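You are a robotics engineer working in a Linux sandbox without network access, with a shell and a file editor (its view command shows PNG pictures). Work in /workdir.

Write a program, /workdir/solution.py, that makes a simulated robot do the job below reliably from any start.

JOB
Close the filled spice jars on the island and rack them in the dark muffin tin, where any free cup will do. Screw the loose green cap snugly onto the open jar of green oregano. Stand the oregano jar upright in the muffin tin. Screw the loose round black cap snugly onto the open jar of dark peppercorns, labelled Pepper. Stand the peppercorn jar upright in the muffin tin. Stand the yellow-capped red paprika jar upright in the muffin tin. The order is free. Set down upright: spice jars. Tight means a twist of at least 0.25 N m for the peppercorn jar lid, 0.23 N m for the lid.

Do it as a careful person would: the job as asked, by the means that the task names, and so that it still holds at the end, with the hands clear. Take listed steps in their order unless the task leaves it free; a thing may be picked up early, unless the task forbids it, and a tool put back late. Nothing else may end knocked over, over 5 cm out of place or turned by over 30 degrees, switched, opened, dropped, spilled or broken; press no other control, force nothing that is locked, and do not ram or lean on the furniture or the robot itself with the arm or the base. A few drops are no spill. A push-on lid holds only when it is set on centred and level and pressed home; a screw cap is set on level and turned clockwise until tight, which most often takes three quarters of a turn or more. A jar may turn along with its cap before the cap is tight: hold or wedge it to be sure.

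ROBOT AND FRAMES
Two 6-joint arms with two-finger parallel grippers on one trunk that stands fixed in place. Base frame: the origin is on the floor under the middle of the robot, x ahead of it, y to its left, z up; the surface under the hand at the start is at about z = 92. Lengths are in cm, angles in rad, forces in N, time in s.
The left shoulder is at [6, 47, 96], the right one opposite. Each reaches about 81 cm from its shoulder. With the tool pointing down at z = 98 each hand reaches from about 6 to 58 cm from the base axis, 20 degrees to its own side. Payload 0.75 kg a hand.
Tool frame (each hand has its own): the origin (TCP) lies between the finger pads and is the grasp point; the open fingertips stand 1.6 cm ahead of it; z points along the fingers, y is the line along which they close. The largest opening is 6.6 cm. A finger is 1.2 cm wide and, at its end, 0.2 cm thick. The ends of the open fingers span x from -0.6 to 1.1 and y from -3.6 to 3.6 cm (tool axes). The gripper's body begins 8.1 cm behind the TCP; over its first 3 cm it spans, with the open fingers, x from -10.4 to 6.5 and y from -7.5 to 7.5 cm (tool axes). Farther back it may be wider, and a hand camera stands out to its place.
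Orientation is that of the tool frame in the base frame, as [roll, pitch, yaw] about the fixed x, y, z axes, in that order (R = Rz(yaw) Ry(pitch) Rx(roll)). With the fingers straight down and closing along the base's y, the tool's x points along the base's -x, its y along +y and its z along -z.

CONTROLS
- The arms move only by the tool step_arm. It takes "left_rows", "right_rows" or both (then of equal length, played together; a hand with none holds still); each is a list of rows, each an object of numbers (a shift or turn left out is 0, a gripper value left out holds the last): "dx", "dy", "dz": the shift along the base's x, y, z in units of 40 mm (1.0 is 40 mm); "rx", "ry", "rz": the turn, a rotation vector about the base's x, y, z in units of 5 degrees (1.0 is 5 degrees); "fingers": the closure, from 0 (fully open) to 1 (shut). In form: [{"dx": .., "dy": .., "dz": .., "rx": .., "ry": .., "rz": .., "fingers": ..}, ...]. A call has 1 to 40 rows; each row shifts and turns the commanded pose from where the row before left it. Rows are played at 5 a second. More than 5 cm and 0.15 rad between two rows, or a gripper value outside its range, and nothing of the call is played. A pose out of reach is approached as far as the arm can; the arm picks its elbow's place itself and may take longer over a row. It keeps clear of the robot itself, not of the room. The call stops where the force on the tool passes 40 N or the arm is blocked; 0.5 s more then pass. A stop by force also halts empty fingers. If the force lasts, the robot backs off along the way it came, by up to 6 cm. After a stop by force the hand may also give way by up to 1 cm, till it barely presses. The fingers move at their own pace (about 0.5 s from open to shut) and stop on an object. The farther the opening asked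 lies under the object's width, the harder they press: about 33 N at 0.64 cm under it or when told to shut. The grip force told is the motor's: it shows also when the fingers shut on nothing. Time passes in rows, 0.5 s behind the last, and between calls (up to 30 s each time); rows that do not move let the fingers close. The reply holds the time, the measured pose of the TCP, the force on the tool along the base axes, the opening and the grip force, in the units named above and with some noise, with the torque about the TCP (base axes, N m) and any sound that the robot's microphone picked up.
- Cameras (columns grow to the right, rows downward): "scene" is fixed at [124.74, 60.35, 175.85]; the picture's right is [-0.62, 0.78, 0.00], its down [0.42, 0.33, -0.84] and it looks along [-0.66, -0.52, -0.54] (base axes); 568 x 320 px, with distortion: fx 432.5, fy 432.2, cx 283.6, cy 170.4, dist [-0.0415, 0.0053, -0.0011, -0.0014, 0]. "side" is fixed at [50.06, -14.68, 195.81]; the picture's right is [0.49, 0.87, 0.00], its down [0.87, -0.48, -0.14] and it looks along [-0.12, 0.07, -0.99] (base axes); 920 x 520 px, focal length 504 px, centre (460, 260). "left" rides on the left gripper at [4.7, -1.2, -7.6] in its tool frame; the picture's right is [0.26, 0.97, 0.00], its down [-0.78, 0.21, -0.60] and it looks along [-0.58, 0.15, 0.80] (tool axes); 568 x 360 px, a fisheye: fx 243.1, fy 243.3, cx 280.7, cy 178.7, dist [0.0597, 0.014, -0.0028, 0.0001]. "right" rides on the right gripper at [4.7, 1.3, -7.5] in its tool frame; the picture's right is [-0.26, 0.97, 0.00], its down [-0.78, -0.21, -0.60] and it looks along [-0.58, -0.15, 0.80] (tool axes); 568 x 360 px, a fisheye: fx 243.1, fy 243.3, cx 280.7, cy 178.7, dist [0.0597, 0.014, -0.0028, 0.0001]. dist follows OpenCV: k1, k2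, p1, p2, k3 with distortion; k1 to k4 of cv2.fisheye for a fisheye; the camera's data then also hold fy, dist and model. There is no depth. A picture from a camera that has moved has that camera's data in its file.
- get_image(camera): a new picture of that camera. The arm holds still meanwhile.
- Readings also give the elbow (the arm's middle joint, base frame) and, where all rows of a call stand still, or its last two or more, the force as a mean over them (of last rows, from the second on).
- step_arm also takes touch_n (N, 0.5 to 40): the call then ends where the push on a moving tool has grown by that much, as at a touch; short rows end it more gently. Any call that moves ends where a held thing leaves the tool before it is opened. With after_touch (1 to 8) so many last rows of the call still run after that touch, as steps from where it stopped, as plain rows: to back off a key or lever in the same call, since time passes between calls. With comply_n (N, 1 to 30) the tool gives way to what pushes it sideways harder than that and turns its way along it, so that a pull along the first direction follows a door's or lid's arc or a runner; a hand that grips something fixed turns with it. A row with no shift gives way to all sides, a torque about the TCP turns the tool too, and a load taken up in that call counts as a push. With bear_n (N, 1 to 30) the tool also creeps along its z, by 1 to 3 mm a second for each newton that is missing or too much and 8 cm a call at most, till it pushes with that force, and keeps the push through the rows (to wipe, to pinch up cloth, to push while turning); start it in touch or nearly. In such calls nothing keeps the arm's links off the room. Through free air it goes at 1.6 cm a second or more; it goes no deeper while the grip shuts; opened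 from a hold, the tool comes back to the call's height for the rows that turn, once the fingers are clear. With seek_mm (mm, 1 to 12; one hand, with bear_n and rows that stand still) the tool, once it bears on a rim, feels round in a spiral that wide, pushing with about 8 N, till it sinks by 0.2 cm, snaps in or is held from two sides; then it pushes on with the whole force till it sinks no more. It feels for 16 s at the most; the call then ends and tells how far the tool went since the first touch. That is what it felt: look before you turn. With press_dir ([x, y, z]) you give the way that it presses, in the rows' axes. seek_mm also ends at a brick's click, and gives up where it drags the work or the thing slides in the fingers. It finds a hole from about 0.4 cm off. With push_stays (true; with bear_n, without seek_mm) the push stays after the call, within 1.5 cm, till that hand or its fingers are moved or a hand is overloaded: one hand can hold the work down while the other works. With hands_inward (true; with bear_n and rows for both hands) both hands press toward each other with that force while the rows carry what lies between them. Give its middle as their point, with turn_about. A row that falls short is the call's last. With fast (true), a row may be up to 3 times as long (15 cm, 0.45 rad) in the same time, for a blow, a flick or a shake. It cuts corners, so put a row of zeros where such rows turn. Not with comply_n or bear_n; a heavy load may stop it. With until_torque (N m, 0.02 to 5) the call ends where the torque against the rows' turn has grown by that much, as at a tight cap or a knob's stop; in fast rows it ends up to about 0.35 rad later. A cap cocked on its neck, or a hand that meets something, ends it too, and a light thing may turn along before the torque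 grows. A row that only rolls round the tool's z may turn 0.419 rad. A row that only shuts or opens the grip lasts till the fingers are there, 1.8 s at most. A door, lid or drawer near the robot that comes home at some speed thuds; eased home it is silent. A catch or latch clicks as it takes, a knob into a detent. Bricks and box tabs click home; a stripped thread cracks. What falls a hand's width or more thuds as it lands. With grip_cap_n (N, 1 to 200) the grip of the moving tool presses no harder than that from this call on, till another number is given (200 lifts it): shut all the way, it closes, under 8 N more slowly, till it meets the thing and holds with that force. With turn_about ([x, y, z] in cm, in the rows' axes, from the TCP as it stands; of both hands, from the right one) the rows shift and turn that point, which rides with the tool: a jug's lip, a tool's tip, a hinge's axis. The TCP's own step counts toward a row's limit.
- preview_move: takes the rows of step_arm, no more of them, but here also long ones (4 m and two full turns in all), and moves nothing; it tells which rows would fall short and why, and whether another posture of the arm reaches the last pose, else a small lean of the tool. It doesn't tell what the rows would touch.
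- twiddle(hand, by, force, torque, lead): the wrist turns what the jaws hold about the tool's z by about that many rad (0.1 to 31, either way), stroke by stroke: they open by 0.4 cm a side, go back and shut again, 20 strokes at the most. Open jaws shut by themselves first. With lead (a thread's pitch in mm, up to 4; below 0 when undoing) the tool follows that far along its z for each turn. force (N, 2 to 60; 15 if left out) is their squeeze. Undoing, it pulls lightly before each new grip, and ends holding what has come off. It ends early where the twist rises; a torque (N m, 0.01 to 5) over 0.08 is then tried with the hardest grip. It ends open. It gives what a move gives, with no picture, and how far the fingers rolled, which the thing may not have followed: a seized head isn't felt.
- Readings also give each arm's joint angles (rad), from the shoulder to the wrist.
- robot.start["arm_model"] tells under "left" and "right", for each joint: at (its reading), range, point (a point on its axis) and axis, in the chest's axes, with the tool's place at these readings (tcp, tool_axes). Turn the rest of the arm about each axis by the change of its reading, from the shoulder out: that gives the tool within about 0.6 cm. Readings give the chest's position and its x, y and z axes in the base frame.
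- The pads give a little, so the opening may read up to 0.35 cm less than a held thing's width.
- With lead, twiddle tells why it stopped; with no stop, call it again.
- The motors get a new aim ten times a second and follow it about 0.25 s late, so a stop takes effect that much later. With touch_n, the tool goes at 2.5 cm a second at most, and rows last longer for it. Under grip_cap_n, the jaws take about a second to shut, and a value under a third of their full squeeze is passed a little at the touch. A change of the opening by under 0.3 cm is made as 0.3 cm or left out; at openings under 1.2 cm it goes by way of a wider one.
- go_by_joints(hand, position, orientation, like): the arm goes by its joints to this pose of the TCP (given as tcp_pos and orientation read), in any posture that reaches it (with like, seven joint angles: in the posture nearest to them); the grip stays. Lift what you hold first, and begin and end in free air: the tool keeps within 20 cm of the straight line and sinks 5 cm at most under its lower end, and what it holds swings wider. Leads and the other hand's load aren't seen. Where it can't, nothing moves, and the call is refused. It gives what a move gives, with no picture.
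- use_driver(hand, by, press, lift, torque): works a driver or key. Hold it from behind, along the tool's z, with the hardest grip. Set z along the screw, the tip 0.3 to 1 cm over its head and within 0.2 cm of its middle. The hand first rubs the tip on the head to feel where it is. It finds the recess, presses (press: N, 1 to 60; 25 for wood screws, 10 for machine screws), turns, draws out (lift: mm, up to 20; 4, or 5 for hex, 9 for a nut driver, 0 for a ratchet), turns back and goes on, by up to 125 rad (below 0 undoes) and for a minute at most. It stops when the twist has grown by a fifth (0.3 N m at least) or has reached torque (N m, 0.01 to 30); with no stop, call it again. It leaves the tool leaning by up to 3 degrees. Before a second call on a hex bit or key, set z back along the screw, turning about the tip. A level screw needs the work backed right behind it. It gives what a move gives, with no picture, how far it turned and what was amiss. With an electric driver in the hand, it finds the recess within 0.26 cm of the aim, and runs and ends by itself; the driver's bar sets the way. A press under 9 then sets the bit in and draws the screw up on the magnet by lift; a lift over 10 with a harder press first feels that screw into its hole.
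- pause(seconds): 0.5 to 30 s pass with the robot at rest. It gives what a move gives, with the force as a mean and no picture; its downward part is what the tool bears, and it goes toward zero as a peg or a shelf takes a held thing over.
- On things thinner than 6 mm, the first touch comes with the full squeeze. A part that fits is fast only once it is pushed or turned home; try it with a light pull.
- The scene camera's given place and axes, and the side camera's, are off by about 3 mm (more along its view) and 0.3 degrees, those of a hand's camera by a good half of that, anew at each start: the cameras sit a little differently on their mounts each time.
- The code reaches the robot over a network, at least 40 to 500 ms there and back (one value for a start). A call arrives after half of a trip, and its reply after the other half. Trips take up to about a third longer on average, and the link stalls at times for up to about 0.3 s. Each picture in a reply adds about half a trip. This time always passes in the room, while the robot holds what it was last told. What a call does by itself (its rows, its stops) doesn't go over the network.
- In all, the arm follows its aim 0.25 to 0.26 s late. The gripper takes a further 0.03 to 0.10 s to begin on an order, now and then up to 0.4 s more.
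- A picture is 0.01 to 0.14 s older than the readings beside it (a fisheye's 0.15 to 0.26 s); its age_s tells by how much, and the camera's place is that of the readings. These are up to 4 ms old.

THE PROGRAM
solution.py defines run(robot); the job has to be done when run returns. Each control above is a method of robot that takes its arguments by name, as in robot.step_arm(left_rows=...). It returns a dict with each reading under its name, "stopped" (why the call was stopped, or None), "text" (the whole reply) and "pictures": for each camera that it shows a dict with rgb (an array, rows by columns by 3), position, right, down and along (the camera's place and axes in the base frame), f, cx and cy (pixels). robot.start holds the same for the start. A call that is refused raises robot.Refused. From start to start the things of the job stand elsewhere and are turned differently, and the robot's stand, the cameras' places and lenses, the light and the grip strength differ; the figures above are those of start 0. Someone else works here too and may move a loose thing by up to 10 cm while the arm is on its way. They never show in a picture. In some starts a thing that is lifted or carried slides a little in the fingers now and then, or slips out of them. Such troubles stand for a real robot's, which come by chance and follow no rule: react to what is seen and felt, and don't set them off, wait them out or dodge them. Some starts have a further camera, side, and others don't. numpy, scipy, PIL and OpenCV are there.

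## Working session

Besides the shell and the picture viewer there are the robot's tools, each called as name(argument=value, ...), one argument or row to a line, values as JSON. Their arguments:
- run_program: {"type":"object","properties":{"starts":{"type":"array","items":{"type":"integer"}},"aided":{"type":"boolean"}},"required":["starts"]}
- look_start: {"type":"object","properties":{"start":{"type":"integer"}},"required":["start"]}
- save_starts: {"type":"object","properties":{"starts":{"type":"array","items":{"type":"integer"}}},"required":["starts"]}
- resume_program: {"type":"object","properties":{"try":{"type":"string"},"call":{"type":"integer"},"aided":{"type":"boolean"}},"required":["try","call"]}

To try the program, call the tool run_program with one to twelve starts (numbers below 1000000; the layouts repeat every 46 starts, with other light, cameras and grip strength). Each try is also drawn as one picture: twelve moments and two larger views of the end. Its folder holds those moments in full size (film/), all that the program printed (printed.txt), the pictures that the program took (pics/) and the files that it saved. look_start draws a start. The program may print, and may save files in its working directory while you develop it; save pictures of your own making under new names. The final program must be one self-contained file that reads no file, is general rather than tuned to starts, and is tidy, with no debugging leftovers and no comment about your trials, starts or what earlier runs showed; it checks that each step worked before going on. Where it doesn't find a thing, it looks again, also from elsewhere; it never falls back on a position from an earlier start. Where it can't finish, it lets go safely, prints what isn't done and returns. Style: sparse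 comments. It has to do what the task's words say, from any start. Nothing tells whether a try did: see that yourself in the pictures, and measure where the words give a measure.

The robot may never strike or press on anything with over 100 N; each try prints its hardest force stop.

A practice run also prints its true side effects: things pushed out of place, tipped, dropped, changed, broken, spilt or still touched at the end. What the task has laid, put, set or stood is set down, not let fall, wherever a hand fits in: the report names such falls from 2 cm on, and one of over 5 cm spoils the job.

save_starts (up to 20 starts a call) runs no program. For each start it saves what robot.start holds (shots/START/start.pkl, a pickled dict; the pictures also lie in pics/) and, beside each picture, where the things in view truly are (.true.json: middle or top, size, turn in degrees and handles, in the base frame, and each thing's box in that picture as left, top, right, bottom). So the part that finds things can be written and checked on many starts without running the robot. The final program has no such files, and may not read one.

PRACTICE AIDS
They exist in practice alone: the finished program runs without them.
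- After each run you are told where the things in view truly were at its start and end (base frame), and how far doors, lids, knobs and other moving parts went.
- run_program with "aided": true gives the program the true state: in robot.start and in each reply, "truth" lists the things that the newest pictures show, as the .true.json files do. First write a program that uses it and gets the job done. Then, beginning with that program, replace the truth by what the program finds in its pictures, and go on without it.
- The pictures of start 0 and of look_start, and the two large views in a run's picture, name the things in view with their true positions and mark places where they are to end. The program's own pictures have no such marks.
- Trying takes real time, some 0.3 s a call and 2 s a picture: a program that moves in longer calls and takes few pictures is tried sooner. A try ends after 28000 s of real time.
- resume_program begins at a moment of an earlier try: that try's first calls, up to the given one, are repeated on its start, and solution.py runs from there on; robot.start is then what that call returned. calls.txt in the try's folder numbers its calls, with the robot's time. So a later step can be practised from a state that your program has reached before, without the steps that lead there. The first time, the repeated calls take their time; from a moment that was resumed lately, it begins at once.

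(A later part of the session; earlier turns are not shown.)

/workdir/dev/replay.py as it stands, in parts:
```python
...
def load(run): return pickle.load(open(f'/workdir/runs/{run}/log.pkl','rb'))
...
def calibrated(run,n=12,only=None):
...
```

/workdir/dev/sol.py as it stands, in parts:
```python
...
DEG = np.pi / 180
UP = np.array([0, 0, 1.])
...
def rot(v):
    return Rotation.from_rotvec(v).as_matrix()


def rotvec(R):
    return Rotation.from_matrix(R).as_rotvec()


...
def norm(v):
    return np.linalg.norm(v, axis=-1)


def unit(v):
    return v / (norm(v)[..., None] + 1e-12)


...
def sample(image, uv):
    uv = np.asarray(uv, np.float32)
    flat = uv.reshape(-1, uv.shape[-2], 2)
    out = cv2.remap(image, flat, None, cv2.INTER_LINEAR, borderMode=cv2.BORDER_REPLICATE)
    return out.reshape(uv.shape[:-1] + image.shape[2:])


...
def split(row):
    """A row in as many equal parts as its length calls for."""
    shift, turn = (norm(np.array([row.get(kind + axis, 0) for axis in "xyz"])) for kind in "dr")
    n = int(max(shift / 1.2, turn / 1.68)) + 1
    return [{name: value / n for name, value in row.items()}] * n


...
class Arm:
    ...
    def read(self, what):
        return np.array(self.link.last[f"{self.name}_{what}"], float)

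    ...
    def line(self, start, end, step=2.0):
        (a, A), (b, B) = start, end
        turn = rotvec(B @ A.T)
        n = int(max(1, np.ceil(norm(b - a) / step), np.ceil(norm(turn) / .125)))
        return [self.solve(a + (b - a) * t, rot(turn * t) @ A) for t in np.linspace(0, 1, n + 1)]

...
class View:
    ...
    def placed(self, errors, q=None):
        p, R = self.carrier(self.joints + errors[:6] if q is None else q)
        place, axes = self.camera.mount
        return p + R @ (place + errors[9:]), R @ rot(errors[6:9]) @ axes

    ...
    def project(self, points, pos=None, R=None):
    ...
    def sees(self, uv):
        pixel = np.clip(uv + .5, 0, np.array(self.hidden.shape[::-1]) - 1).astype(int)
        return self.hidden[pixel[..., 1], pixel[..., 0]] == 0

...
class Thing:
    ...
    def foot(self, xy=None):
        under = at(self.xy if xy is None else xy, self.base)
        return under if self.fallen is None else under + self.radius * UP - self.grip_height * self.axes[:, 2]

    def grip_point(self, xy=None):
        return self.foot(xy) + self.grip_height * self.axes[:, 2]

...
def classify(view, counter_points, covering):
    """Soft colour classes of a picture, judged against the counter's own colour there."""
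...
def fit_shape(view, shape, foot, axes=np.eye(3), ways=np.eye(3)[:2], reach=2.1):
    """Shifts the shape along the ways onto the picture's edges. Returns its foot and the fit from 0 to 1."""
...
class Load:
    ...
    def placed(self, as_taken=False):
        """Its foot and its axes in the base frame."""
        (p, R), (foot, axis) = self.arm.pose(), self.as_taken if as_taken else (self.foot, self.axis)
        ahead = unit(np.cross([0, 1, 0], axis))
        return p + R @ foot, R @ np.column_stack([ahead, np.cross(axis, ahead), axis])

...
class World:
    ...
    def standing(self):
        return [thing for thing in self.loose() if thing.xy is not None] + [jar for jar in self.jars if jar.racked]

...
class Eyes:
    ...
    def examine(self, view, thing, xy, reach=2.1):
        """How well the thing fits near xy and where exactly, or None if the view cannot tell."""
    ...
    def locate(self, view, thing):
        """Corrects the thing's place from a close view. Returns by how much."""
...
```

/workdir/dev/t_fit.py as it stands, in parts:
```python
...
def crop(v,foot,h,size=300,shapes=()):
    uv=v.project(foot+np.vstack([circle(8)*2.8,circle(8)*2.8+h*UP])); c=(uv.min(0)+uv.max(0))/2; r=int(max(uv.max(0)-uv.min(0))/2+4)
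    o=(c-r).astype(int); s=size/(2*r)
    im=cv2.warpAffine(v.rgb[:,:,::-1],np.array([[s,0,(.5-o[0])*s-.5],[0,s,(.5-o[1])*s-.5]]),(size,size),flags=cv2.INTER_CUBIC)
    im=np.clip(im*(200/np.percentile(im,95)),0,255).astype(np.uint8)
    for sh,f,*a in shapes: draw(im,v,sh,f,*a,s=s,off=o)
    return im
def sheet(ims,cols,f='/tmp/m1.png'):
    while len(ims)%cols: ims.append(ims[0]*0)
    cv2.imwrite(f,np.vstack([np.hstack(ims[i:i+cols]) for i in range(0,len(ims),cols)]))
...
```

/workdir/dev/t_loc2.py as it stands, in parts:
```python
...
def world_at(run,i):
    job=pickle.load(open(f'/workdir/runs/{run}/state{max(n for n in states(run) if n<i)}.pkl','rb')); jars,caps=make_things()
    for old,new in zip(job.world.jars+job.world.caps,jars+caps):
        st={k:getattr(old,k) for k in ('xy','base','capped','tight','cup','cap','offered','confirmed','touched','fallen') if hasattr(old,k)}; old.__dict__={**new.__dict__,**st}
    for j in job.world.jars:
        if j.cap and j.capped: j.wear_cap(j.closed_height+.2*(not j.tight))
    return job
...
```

View /tmp/m1.png

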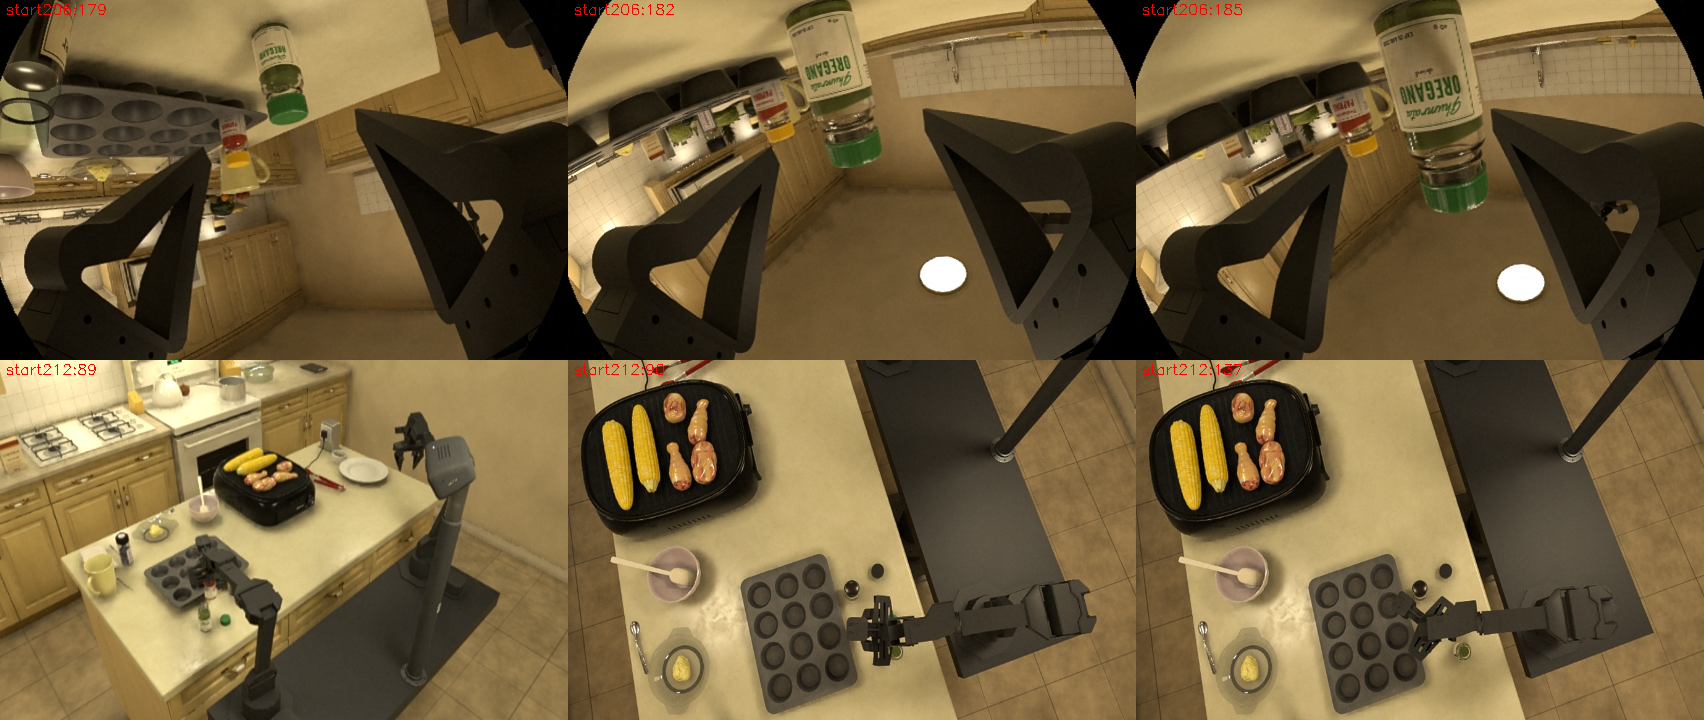

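```bash
cd /workdir/dev; cat > /tmp/t10.py <<'EOF'
import sys; sys.path.insert(0,'/workdir/dev')
from t_loc2 import *
run=sys.argv[1]; ks=list(map(int,sys.argv[2:])); L,tin,arms,cams,V=calibrated(run,only=set(ks)); job=world_at(run,ks[0]); W=job.world; jar=W.jars[1]; ims=[]
print(jar.xy,jar.height,jar.capped)
for k in ks:
    v=V[k]; classify(v,W.counter.points,W.standing()); before=jar.xy
    print(k,'cam',v.pos,'ray',unit(jar.grip_point()-v.pos),[job.eyes.examine(v,jar,jar.xy,r) for r in (.75,2.1)])
    f3,fit=fit_shape(v,jar.shape,jar.foot(),jar.axes,np.eye(3),(1.5,1.5,1.05)); print('   3d',f3,fit)
    for part,name in ((jar.body,'body'),(jar.top,'top')):
        f,fit=fit_shape(v,part,jar.foot(),jar.axes,np.eye(3),(1.5,1.5,1.05)); print('   ',name,f,'%.2f'%fit)
    job.eyes.locate(v,jar); print('  ->',jar.xy)
    ims.append(crop(v,jar.foot(),10.5,420,[(jar.shape,jar.foot())])); ims.append(crop(v,jar.foot(),10.5,420,[(jar.shape,f3)]))
sheet(ims[::2]+ims[1::2],len(ks))
EOF
rm -f /tmp/m1.png; ulimit -v 2500000; timeout 500 python /tmp/t10.py 037_start206 179 182 185
```

```text
[41.13 19.58] 10.549999999999999 True
179 cam [ 29.46   0.28 110.53] ray [ 0.45  0.74 -0.5 ] [(0.7054052299721603, array([41.26, 19.38])), (0.7054052299721603, array([41.26, 19.38]))]
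   3d [41.38 19.58 91.83] 0.7113489007611516
    body [41.38 19.61 91.8 ] 0.68
    top [41.68 20.03 91.65] 0.76
  -> [41.26 19.38]
182 cam [32.22  5.27 96.63] ray [0.54 0.84 0.05] [(0.564283705839786, array([41.64, 19.14])), (0.564283705839786, array([41.64, 19.14]))]
   3d [41.77 19.33 92.23] 0.5697930182814361
    body [41.93 19.56 92.23] 0.55
    top [41.93 19.48 92.37] 0.66
  -> [41.64 19.14]
185 cam [34.34  8.53 95.38] ray [0.56 0.81 0.15] [(0.13738695674973903, array([40.86, 19.67])), (0.27075835098621, array([40.56, 19.88]))]
   3d [40.61 19.96 92.44] 0.5474122708160779
    body [40.34 20.1  92.42] 0.53
    top [40.61 19.9  92.47] 0.62
  -> [40.56 19.88]
```

View /tmp/m1.png

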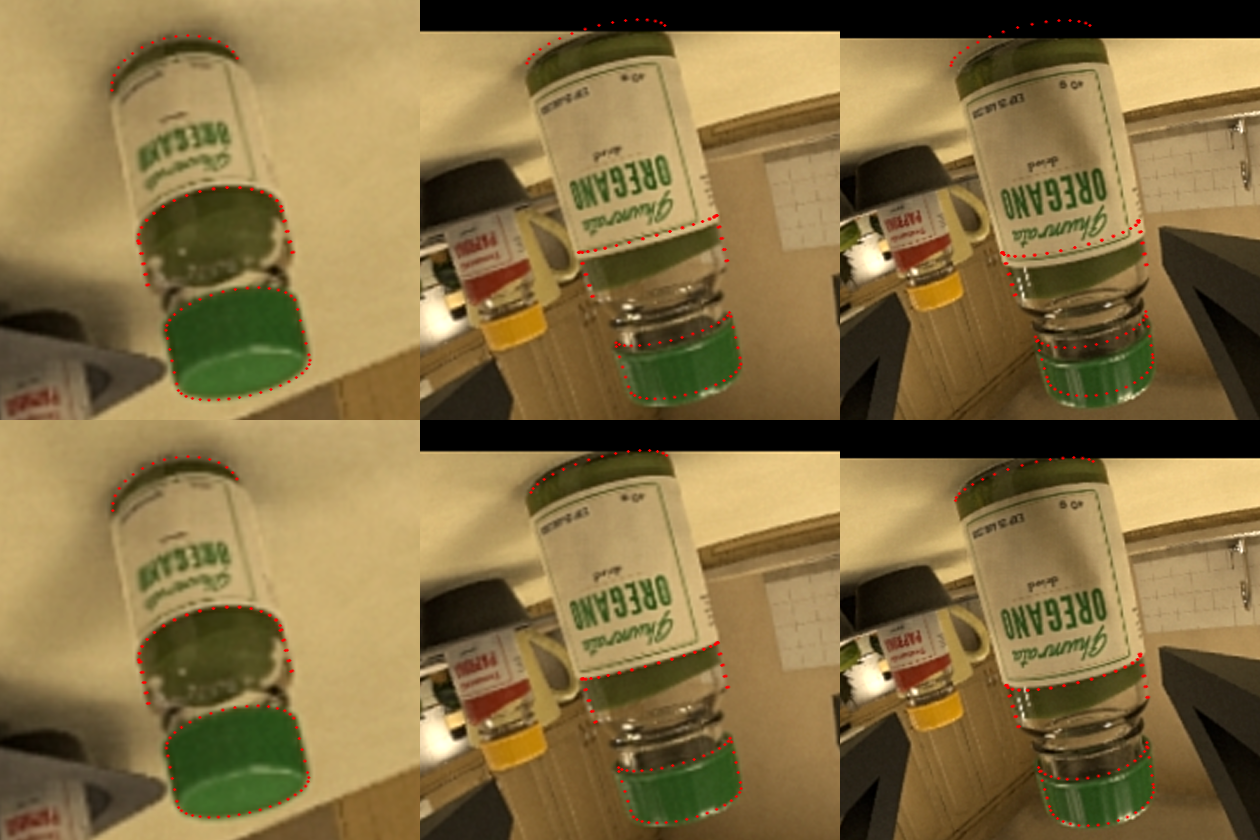

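```bash
cd /workdir/dev; cat > /tmp/t11.py <<'EOF'
import sys; sys.path.insert(0,'/workdir/dev')
from replay import *
run,a=sys.argv[1:3]; L=load(run)
for i in range(int(sys.argv[3]),int(sys.argv[4])):
    n,k,r=L[i]
    if 'left_tcp_pos' in r and n!='pause': print(i,len(k.get(a+'_rows',[])),np.degrees(np.array(r[a+'_joint angles'])[[0,1,3,4,5,6]]).round(1),np.array(r[a+'_tcp_pos']),np.degrees(r[a+'_orientation']).round(1),r['stopped'],np.array(r[a+'_moment']))
EOF
python /tmp/t11.py 037_start206 right 176 188; python /tmp/t11.py 037_start206 right 211 222; python /tmp/t11.py 037_start210 right 165 178
```

```text
176 0 [-28.  -17.   86.1   3.2 115.2  -2.2] [ 27.18 -57.09 117.27] [176.8  -4.1 155.6] None [-0.02  0.01 -0.02]
177 33 [59.6 21.3 66.6  3.3 48.5 -2.2] [ 35.73   5.33 108.5 ] [ 177.6   43.7 -120.4] None [ 0.29 -0.09 -0.03]
180 6 [ 59.6  31.6  86.7   3.8 -13.1  -3.2] [39.87 10.19 98.87] [ 178.7   74.7 -122.6] None [-0.3   0.11  0.06]
183 2 [59.2 39.5 74.9  2.7 -8.7 -1.9] [42.04 13.29 97.62] [ 177.4   74.4 -123.9] None [ 0.27 -0.25  0.01]
186 2 [59.2 39.7 74.5  4.4 -7.9 -3.6] [42.16 13.28 97.41] [ 177.8   73.8 -123.7] None [ 0.24 -0.2  -0.02]
187 2 [59.2 39.7 74.5  4.4 -7.9 -3.6] [42.16 13.29 97.45] [ 177.8   73.8 -123.7] None [ 0.25 -0.22 -0.02]
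211 31 [-28.5 -17.   85.    2.9 115.4  -2.9] [ 27.16 -57.45 117.77] [177.1  -3.1 155.6] None [-0.22 -0.28 -0.07]
212 33 [59.9 20.9 68.1  2.9 46.7 -1.9] [ 35.58   5.43 108.14] [ 177.7   44.4 -120.4] None [ 0.29 -0.09 -0.02]
215 6 [ 59.4  31.8  86.7   2.4 -13.5  -1.7] [40.02 10.17 98.84] [ 177.9   75.  -123.3] None [-0.27  0.12  0.07]
218 2 [59.2 39.6 74.6  3.2 -8.5 -2.8] [42.12 13.32 97.6 ] [ 178.9   74.3 -122.5] None [ 0.23 -0.2   0.01]
221 2 [59.3 39.6 74.5  5.2 -8.2 -4.2] [42.17 13.28 97.53] [ 177.    74.  -124.6] None [ 0.17 -0.2   0.01]
165 0 [-24.5 -18.3  87.1   1.9 109.5  -2.8] [ 28.82 -56.74 117.24] [178.4   1.8 158.9] None [-0.02  0.01 -0.03]
166 33 [65.1 20.7 68.9  1.9 41.4 -2.3] [ 31.38   8.73 109.1 ] [ 179.8   49.  -113.5] None [ 0.36 -0.06  0.01]
169 6 [ 65.4  33.1  84.8   2.3 -17.5  -3.5] [ 34.35  14.29 100.19] [-172.7   79.5 -107.9] None [-0.42  0.16  0.04]
172 3 [ 65.4  41.1  72.    0.7 -12.2  -1.6] [35.77 17.95 99.13] [-175.3   79.1 -110. ] None [ 0.33 -0.17  0.01]
173 1 [ 65.1  41.2  70.9   1.4 -11.6  -2.1] [36.25 17.98 99.71] [-175.9   79.5 -111. ] None [ 0.2  -0.11  0.02]
176 5 [65.2 51.5 53.7  3.9 -4.4 -4.9] [37.9  21.73 98.45] [-174.5   79.2 -109.5] None [ 0.36 -0.12 -0.01]
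177 1 [65.2 52.7 51.   5.7 -3.  -6.2] [38.06 22.2  98.6 ] [-177.1   79.3 -112.1] None [ 0.32 -0.2  -0.03]
```

```bash
cd /workdir/dev; cat > /tmp/t12.py <<'EOF'
import sys; sys.path.insert(0,'/workdir/dev')
from replay import *
run='037_start206'; L,tin,arms,cams,V=calibrated(run,only={179,182,185,214,217,220})
for i in range(180,187):
    n,k,r=L[i]; print(i,n,r.get('clock'),k if n!='step_arm' else np.array([list(x.values()) for x in k['right_rows']]).sum(0),'left_tcp_pos' in r and (np.degrees(np.array(r['right_joint angles'])[[0,1,3,4,5,6]]).round(1),r['right_tcp_pos']))
for i in (179,182,185):
    p=L[i][2]['pictures']['right']; v=V[i]; pos,R=v.placed(np.zeros(12)); Rp=np.column_stack([p['right'],p['down'],p['along']])
    print(i,p.get('age_s'),np.array(p['position']),pos,np.degrees(rotvec(Rp@R.T)),'cal',v.pos)
print('rel',np.degrees(rotvec(V[185].R@V[182].R.T)))
print(L[183][2]['text'][:1500])
EOF
python /tmp/t12.py
```

```text
180 step_arm 254.2 [ 1.04  1.15 -2.55  5.18 -3.27 -0.67] (array([ 59.6,  31.6,  86.7,   3.8, -13.1,  -3.2]), [39.87, 10.19, 98.87])
181 pause 255.2 {'seconds': 0.5} (array([ 59.6,  31.7,  86.8,   3.9, -13.2,  -3.2]), [39.86, 10.19, 98.8])
182 get_image None {'camera': 'right'} False
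183 step_arm 256.4 [ 0.66  0.78 -0.11  0.05  0.06 -0.07] (array([59.2, 39.5, 74.9,  2.7, -8.7, -1.9]), [42.04, 13.29, 97.62])
184 pause 257.4 {'seconds': 0.5} (array([59.2, 39.7, 74.6,  3.2, -8.7, -2.2]), [42.14, 13.32, 97.58])
185 get_image None {'camera': 'right'} FalseTraceback (most recent call last):
  File "/tmp/t12.py", line 5, in <module>
    n,k,r=L[i]; print(i,n,r.get('clock'),k if n!='step_arm' else np.array([list(x.values()) for x in k['right_rows']]).sum(0),'left_tcp_pos' in r and (np.degrees(np.array(r['right_joint angles'])[[0,1,3,4,5,6]]).round(1),r['right_tcp_pos']))
                                                                 ~~~~~~~~^^^^^^^^^^^^^^^^^^^^^^^^^^^^^^^^^^^^^^^^^^^^^
ValueError: setting an array element with a sequence. The requested array has an inhomogeneous shape after 1 dimensions. The detected shape was (2,) + inhomogeneous part.
```

```bash
cd /workdir/dev; sed -i 's/range(180,187)/range(180,186)/' /tmp/t12.py; python /tmp/t12.py | tail -n +7; python - <<'EOF'
from t_fit import *
run='037_start206'; L,tin,arms,cams,V=calibrated(run,only={179,182,185,214,217,220})
# warp 185 into 182's axes by the believed rotation and blend
a,b=V[182],V[185]
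def rays(v):
    r,c=np.indices(v.grey.shape); x=(np.dstack([c,r])-v.centre)/v.focal; t=norm(x); th=t.copy()
    for _ in range(8): s=th*th; k=v.dist; th=t/(1+s*(k[0]+s*(k[1]+s*(k[2]+s*k[3]))))
    return np.dstack([unit(x)*np.sin(th)[...,None],np.cos(th)])
w=sample(b.rgb,b.project(b.pos+rays(a)@a.R.T*1e4))
im=np.hstack([a.rgb,w,np.dstack([a.rgb[...,1],w[...,1],w[...,1]])])[:,:,::-1]
cv2.imwrite('/tmp/m1.png',np.clip(im*1.5,0,255).astype(np.uint8))
EOF
```

```text
179 0.159 [ 30.52  -1.56 110.8 ] [ 30.59  -1.62 110.65] [-0.07 -0.07  0.13] cal [ 29.46   0.28 110.53]
182 0.188 [34.31  3.62 96.3 ] [34.38  3.53 96.24] [-0.13 -0.08  0.07] cal [32.22  5.27 96.63]
185 0.162 [36.51  6.76 95.14] [36.6   6.71 95.04] [-0.15 -0.06  0.07] cal [34.34  8.53 95.38]
rel [-0.05  0.5  -0.25]
clock: 256.4
left_tcp_pos: [29.49, 56.93, 117.33]
left_orientation: [-3.096, 0.042, -2.749]
left_ft_force: [3.5, 1.5, -0.5]
left_moment: [0.01, -0.22, -0.03]
left_opening: 6.6
left_gripper_force: 0.1
left_joint angles: [-0.438, -0.302, 0.0, 1.503, 0.051, 1.902, -0.03]
left_elbow: [3.03, 45.6, 126.42]
right_tcp_pos: [42.04, 13.29, 97.62]
right_orientation: [3.096, 1.299, -2.163]
right_ft_force: [-11.2, -18.4, 0.6]
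right_moment: [0.27, -0.25, 0.01]
right_opening: 6.6
right_gripper_force: 0.1
right_joint angles: [1.033, 0.689, 0.0, 1.307, 0.047, -0.152, -0.033]
right_elbow: [18.09, -26.69, 115.41]
right joints allow a turn about the tool's z of: [3.142, -3.142]
chest position: [-0.01, -0.01, 95.98]
chest axes: [[1.0, 0.0, 0.0], [0.0, 1.0, 0.0], [0.0, 0.0, 1.0]]
```

View /tmp/m1.png

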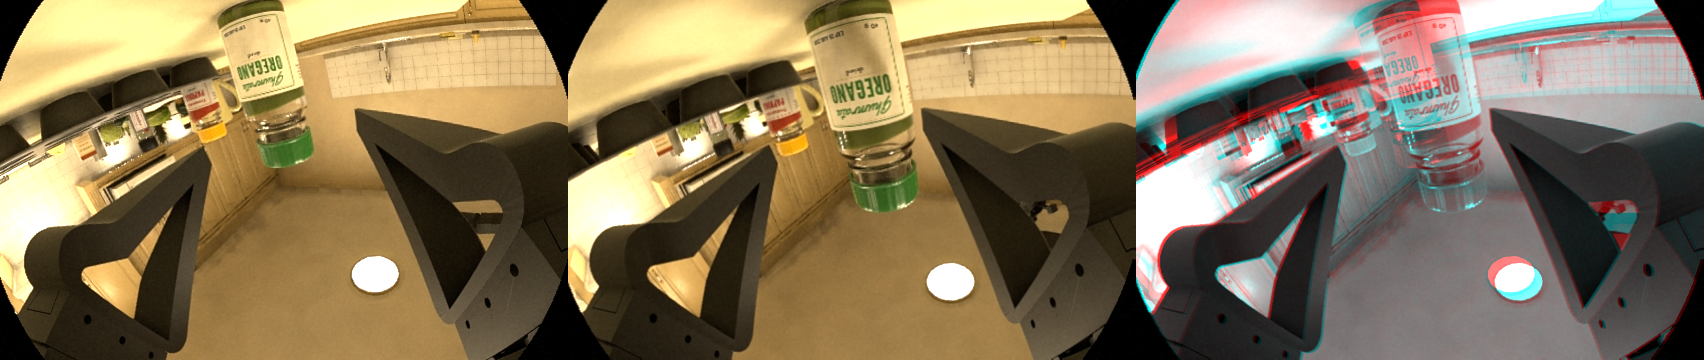

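```bash
cd /workdir/dev; python - <<'EOF'
import glob,pickle,numpy as np,re
np.set_printoptions(precision=1,suppress=True,linewidth=170)
rows=[]
for f in sorted(glob.glob('/workdir/runs/03[1237]*/details.txt')+glob.glob('/workdir/runs/02[67]*/details.txt')):
    run=f.split('/')[-2]; T=[int(m) for m in re.findall(r'#(\d+) T[lr]',open(f[:-11]+'printed.txt').read())]; A=re.findall(r'#\d+ T([lr])',open(f[:-11]+'printed.txt').read())
    locs=[(int(w[0][1:]),w[3],float(w[5])) for w in map(str.split,open(f)) if w[1]=='loc']
    cal=pickle.load(open(f[:-11]+'cal.pkl','rb'))[0]
    for t,a in list(zip(T,A))[:3]:
        s=[x for x in locs if t<x[0]<t+16]; h='right' if a=='l' else 'left'
        if len(s)>=3: rows.append((run,t,h,s,np.degrees(cal[h][:6])))
last=np.array([r[3][-1][2] for r in rows]); mid=np.array([r[3][1][2] for r in rows]); print(len(rows),np.percentile(last,[50,90,97,100])*10,np.percentile(mid,[50,90,97,100])*10)
for r in rows:
    if r[3][-1][2]>.35 or r[3][1][2]>.7: print(*r)
EOF
```

```text
120 [ 0.5  1.5  5.3 13.1] [1.  2.3 3.6 5.6]
033_start202 364 right [(367, 'd26', 0.16), (370, 'd16', 0.26), (373, 'd13', 0.5)] [ 0.9 -0.3  0.3  0.6 -2.7 -0.3]
033_start205 374 right [(377, 'd26', 0.43), (380, 'd16', 0.03), (384, 'd12', 0.43)] [-0.9 -0.1 -0.   0.9  0.7  0.7]
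033_start210 447 left [(450, 'd22', 0.36), (453, 'd17', 0.56), (457, 'd13', 0.58)] [ 0.5  0.4 -1.2 -4.3 -3.5 -3.3]
037_start206 176 right [(179, 'd26', 0.25), (182, 'd17', 0.45), (185, 'd13', 1.31)] [ 2.6  0.3  0.5 -3.  -5.3  2.1]
037_start206 211 right [(214, 'd26', 0.87), (217, 'd17', 0.43), (220, 'd13', 1.25)] [ 2.6  0.3  0.5 -3.  -5.3  2.1]
037_start206 240 right [(243, 'd26', 0.29), (246, 'd17', 0.35), (249, 'd13', 1.3)] [ 2.6  0.3  0.5 -3.  -5.3  2.1]
037_start219 151 right [(154, 'd25', 0.04), (157, 'd17', 0.06), (160, 'd13', 0.37)] [-2.  -0.7  0.2  6.3 -0.3  3.7]
```

```bash
cd /workdir/dev; cat > /tmp/t13.py <<'EOF'
import sys; sys.path.insert(0,'/workdir/dev')
from t_loc2 import *
run='037_start206'; ks=[int(w[0][1:]) for w in map(str.split,open(f'/workdir/runs/{run}/details.txt')) if w[1]=='loc' and w[2]=='ore']
L,tin,arms,cams,V=calibrated(run,only=set(ks)); job=world_at(run,179); jar=job.world.jars[1]; ref=np.array([41.3,19.4,92]); left=np.array([-.85,.52,0])
out=[]
for k in ks:
    v=V[k]; f,fit=fit_shape(v,jar.shape,ref,jar.axes,np.array([left,np.cross(left,UP),UP]),(1.8,.9,.75))
    out.append((np.degrees(v.joints).round(1),'%d lat %.2f fwd %.2f up %.2f fit %.2f'%(k,(f-ref)@left,(f-ref)@np.cross(left,UP),f[2]-92,fit)))
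for q,s in sorted(out,key=lambda o:o[0][4]): print(q,s)
EOF
ulimit -v 2500000; timeout 500 python /tmp/t13.py
```

```text
[ 59.3  31.6  87.6   0.4 -13.9   0. ] 375 lat -0.48 fwd 0.11 up 0.23 fit 0.59
[ 59.4  31.9  86.8   2.3 -13.6  -1.5] 217 lat -0.35 fwd 0.20 up 0.23 fit 0.57
[ 59.6  31.7  86.8   3.9 -13.2  -3.2] 182 lat -0.43 fwd 0.25 up 0.25 fit 0.57
[ 59.4  32.4  86.1   0.3 -13.2   0.4] 477 lat -0.25 fwd 0.06 up 0.25 fit 0.58
[ 59.2  31.9  86.5   1.1 -13.2  -0.4] 605 lat -0.43 fwd 0.24 up 0.25 fit 0.56
[ 59.7  32.2  86.3   3.6 -13.1  -2.7] 281 lat -0.23 fwd 0.14 up 0.23 fit 0.58
[ 59.7  32.   86.5   1.5 -13.1  -0.7] 541 lat -0.23 fwd 0.10 up 0.22 fit 0.59
[ 59.3  32.   86.3   1.7 -13.   -1. ] 411 lat -0.41 fwd 0.09 up 0.22 fit 0.57
[ 59.5  31.8  86.6   2.  -13.   -1.5] 570 lat -0.30 fwd 0.20 up 0.30 fit 0.57
[ 59.6  31.6  86.5   3.  -12.8  -2.4] 246 lat -0.28 fwd 0.15 up 0.19 fit 0.58
[ 59.3  32.4  85.8   1.8 -12.7  -1. ] 345 lat -0.20 fwd 0.23 up 0.33 fit 0.57
[ 59.5  32.2  85.9   2.  -12.5  -1.2] 441 lat -0.35 fwd 0.23 up 0.27 fit 0.58
[ 59.3  31.8  86.3   1.9 -12.5  -1.5] 635 lat -0.37 fwd 0.14 up 0.22 fit 0.56
[ 59.4  32.1  85.9   4.  -12.4  -2.8] 310 lat -0.43 fwd 0.20 up 0.28 fit 0.57
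[ 59.6  31.8  86.1   3.3 -12.3  -2.9] 506 lat -0.40 fwd 0.25 up 0.28 fit 0.58
[59.1 39.4 74.9  3.3 -8.8 -2.5] 509 lat 0.89 fwd -0.10 up 0.40 fit 0.56
[59.2 39.7 74.6  3.2 -8.7 -2.2] 185 lat 0.88 fwd 0.10 up 0.44 fit 0.55
[59.2 39.6 74.6  4.5 -8.5 -3.6] 220 lat 0.89 fwd -0.13 up 0.39 fit 0.57
[59.  39.6 74.5  2.  -8.4 -1.1] 313 lat 0.98 fwd -0.13 up 0.45 fit 0.57
[59.2 39.4 74.7  3.3 -8.2 -2.4] 284 lat 1.03 fwd -0.17 up 0.27 fit 0.57
[59.2 39.6 74.3  3.7 -8.2 -2.9] 444 lat 0.98 fwd -0.14 up 0.44 fit 0.57
[59.3 39.9 73.9  4.6 -8.2 -3.4] 573 lat 1.03 fwd -0.08 up 0.45 fit 0.58
[59.3 39.8 73.6  6.  -8.  -4.8] 609 lat 0.99 fwd 0.03 up 0.40 fit 0.59
[59.1 39.4 74.1  5.2 -7.9 -3.7] 379 lat 0.93 fwd 0.00 up 0.39 fit 0.58
[59.2 39.3 74.6  4.4 -7.9 -3.5] 414 lat 1.01 fwd -0.05 up 0.43 fit 0.59
[59.2 39.7 74.   4.3 -7.9 -3.4] 544 lat 1.01 fwd -0.00 up 0.42 fit 0.59
[59.3 39.5 74.3  6.  -7.8 -4.6] 249 lat 1.04 fwd -0.10 up 0.42 fit 0.58
[59.1 39.9 73.3  3.4 -7.7 -2.5] 639 lat 0.91 fwd -0.05 up 0.47 fit 0.58
[59.3 40.4 72.7  1.7 -7.6 -0.9] 349 lat 1.07 fwd 0.01 up 0.40 fit 0.54
[59.3 40.1 73.3  6.6 -7.6 -5.6] 480 lat 0.98 fwd 0.05 up 0.45 fit 0.58
[59.9 21.  67.9  2.9 46.8 -1.9] 214 lat 0.08 fwd 0.16 up -0.10 fit 0.71
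[59.9 20.8 67.5  3.1 48.2 -2.2] 342 lat 0.10 fwd 0.19 up 0.04 fit 0.71
[59.6 21.4 66.4  3.2 48.6 -2.2] 179 lat 0.03 fwd 0.20 up -0.17 fit 0.71
[59.9 21.  67.2  2.7 48.8 -1.7] 408 lat 0.01 fwd 0.23 up -0.19 fit 0.71
[59.8 21.5 66.3  2.9 48.8 -2.4] 474 lat 0.07 fwd 0.16 up 0.05 fit 0.71
[59.5 21.  66.9  3.3 49.  -2.3] 278 lat 0.05 fwd 0.18 up -0.09 fit 0.71
[59.6 21.4 66.5  3.2 49.1 -2.3] 503 lat 0.13 fwd 0.16 up -0.10 fit 0.71
[59.9 21.8 66.3  2.6 49.1 -1.6] 602 lat -0.01 fwd 0.10 up -0.02 fit 0.71
[60.  21.2 66.8  2.6 49.2 -1.7] 307 lat 0.01 fwd 0.20 up -0.05 fit 0.71
[59.5 21.5 66.3  3.1 49.2 -2.5] 538 lat 0.05 fwd 0.12 up -0.04 fit 0.71
[59.6 21.4 66.5  3.1 49.4 -2.2] 438 lat 0.01 fwd 0.18 up -0.02 fit 0.71
[59.6 21.7 66.3  3.1 49.4 -2.1] 567 lat 0.10 fwd 0.23 up -0.10 fit 0.71
[60.  21.7 65.9  2.8 49.5 -1.9] 632 lat 0.03 fwd 0.22 up -0.09 fit 0.71
[59.6 22.  65.9  3.3 49.7 -2.5] 243 lat 0.08 fwd 0.24 up -0.13 fit 0.71
[59.8 22.  64.9  2.7 50.5 -1.8] 372 lat 0.06 fwd 0.15 up -0.10 fit 0.71
```

```bash
cd /workdir/dev; cat > /tmp/t14.py <<'EOF'
import sys; sys.path.insert(0,'/workdir/dev')
from t_fit import *
run=sys.argv[1]; ks=list(map(int,sys.argv[2:])); L,tin,arms,cams,V=calibrated(run,only=set(ks))
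def ray(v,uv):
    x=(uv-v.centre)/v.focal; t=norm(x); th=t.copy()
    for _ in range(10): s=th*th; k=v.dist; th=t/(1+s*(k[0]+s*(k[1]+s*(k[2]+s*k[3]))))
    return np.c_[unit(x)*np.sin(th)[:,None],np.cos(th)]@v.R.T
ims=[]
for i,j in zip(ks[::2],ks[1::2]):
    a,b=V[i],V[j]; ga,gb=(cv2.cvtColor(v.rgb,cv2.COLOR_RGB2GRAY) for v in(a,b))
    m=cv2.erode((a.hidden==0).astype(np.uint8),np.ones((15,15)))
    p=cv2.goodFeaturesToTrack(ga,300,.005,6,mask=m); q,st,_=cv2.calcOpticalFlowPyrLK(ga,gb,p,None,winSize=(15,15),maxLevel=3); p2,st2,_=cv2.calcOpticalFlowPyrLK(gb,ga,q,None,winSize=(15,15),maxLevel=3)
    ok=(norm(p2-p)[:,0]<.4)&(st[:,0]>0)&b.sees(q[:,0]); p,q=p[ok,0],q[ok,0]; ra,rb=ray(a,p),ray(b,q); t0=b.pos-a.pos
    def res(x):
        t=unit(t0+x[3:]); r2=rb@rot(x[:3]).T; n=np.cross(t,ra); return np.r_[(unit(n)*r2).sum(1)*243,.1*x[3:]]
    f=min((least_squares(res,np.r_[0,0,y*DEG,0,0,0],loss='cauchy',f_scale=.4) for y in(-4,-2,0,2,4)),key=lambda f:f.cost)
    print(i,j,len(p),'extra turn',np.degrees(f.x[:3]),'t read',t0,'t fit',unit(t0+f.x[3:])*norm(t0),'median',np.median(abs(f.fun)))
    im=a.rgb[:,:,::-1].copy()
    for u,w in zip(p,q): cv2.line(im,tuple(u.astype(int)),tuple(w.astype(int)),(0,0,255),1)
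    ims.append(im)
sheet(ims,min(3,len(ims)))
EOF
rm -f /tmp/m1.png; ulimit -v 2500000; timeout 500 python /tmp/t14.py 037_start206 182 185 217 220 246 249
```

```text
182 185 80 extra turn [-0.83 -0.72 -2.67] t read [ 2.12  3.26 -1.24] t fit [ 2.76  2.72 -1.28] median 0.31391761758034187
217 220 86 extra turn [-0.72 -0.7  -2.47] t read [ 2.12  3.19 -1.02] t fit [ 2.68  2.7  -1.1 ] median 0.2655978062620076
246 249 86 extra turn [-0.9  -0.68 -2.46] t read [ 2.14  3.19 -1.15] t fit [ 2.73  2.62 -1.34] median 0.297834217045465
```

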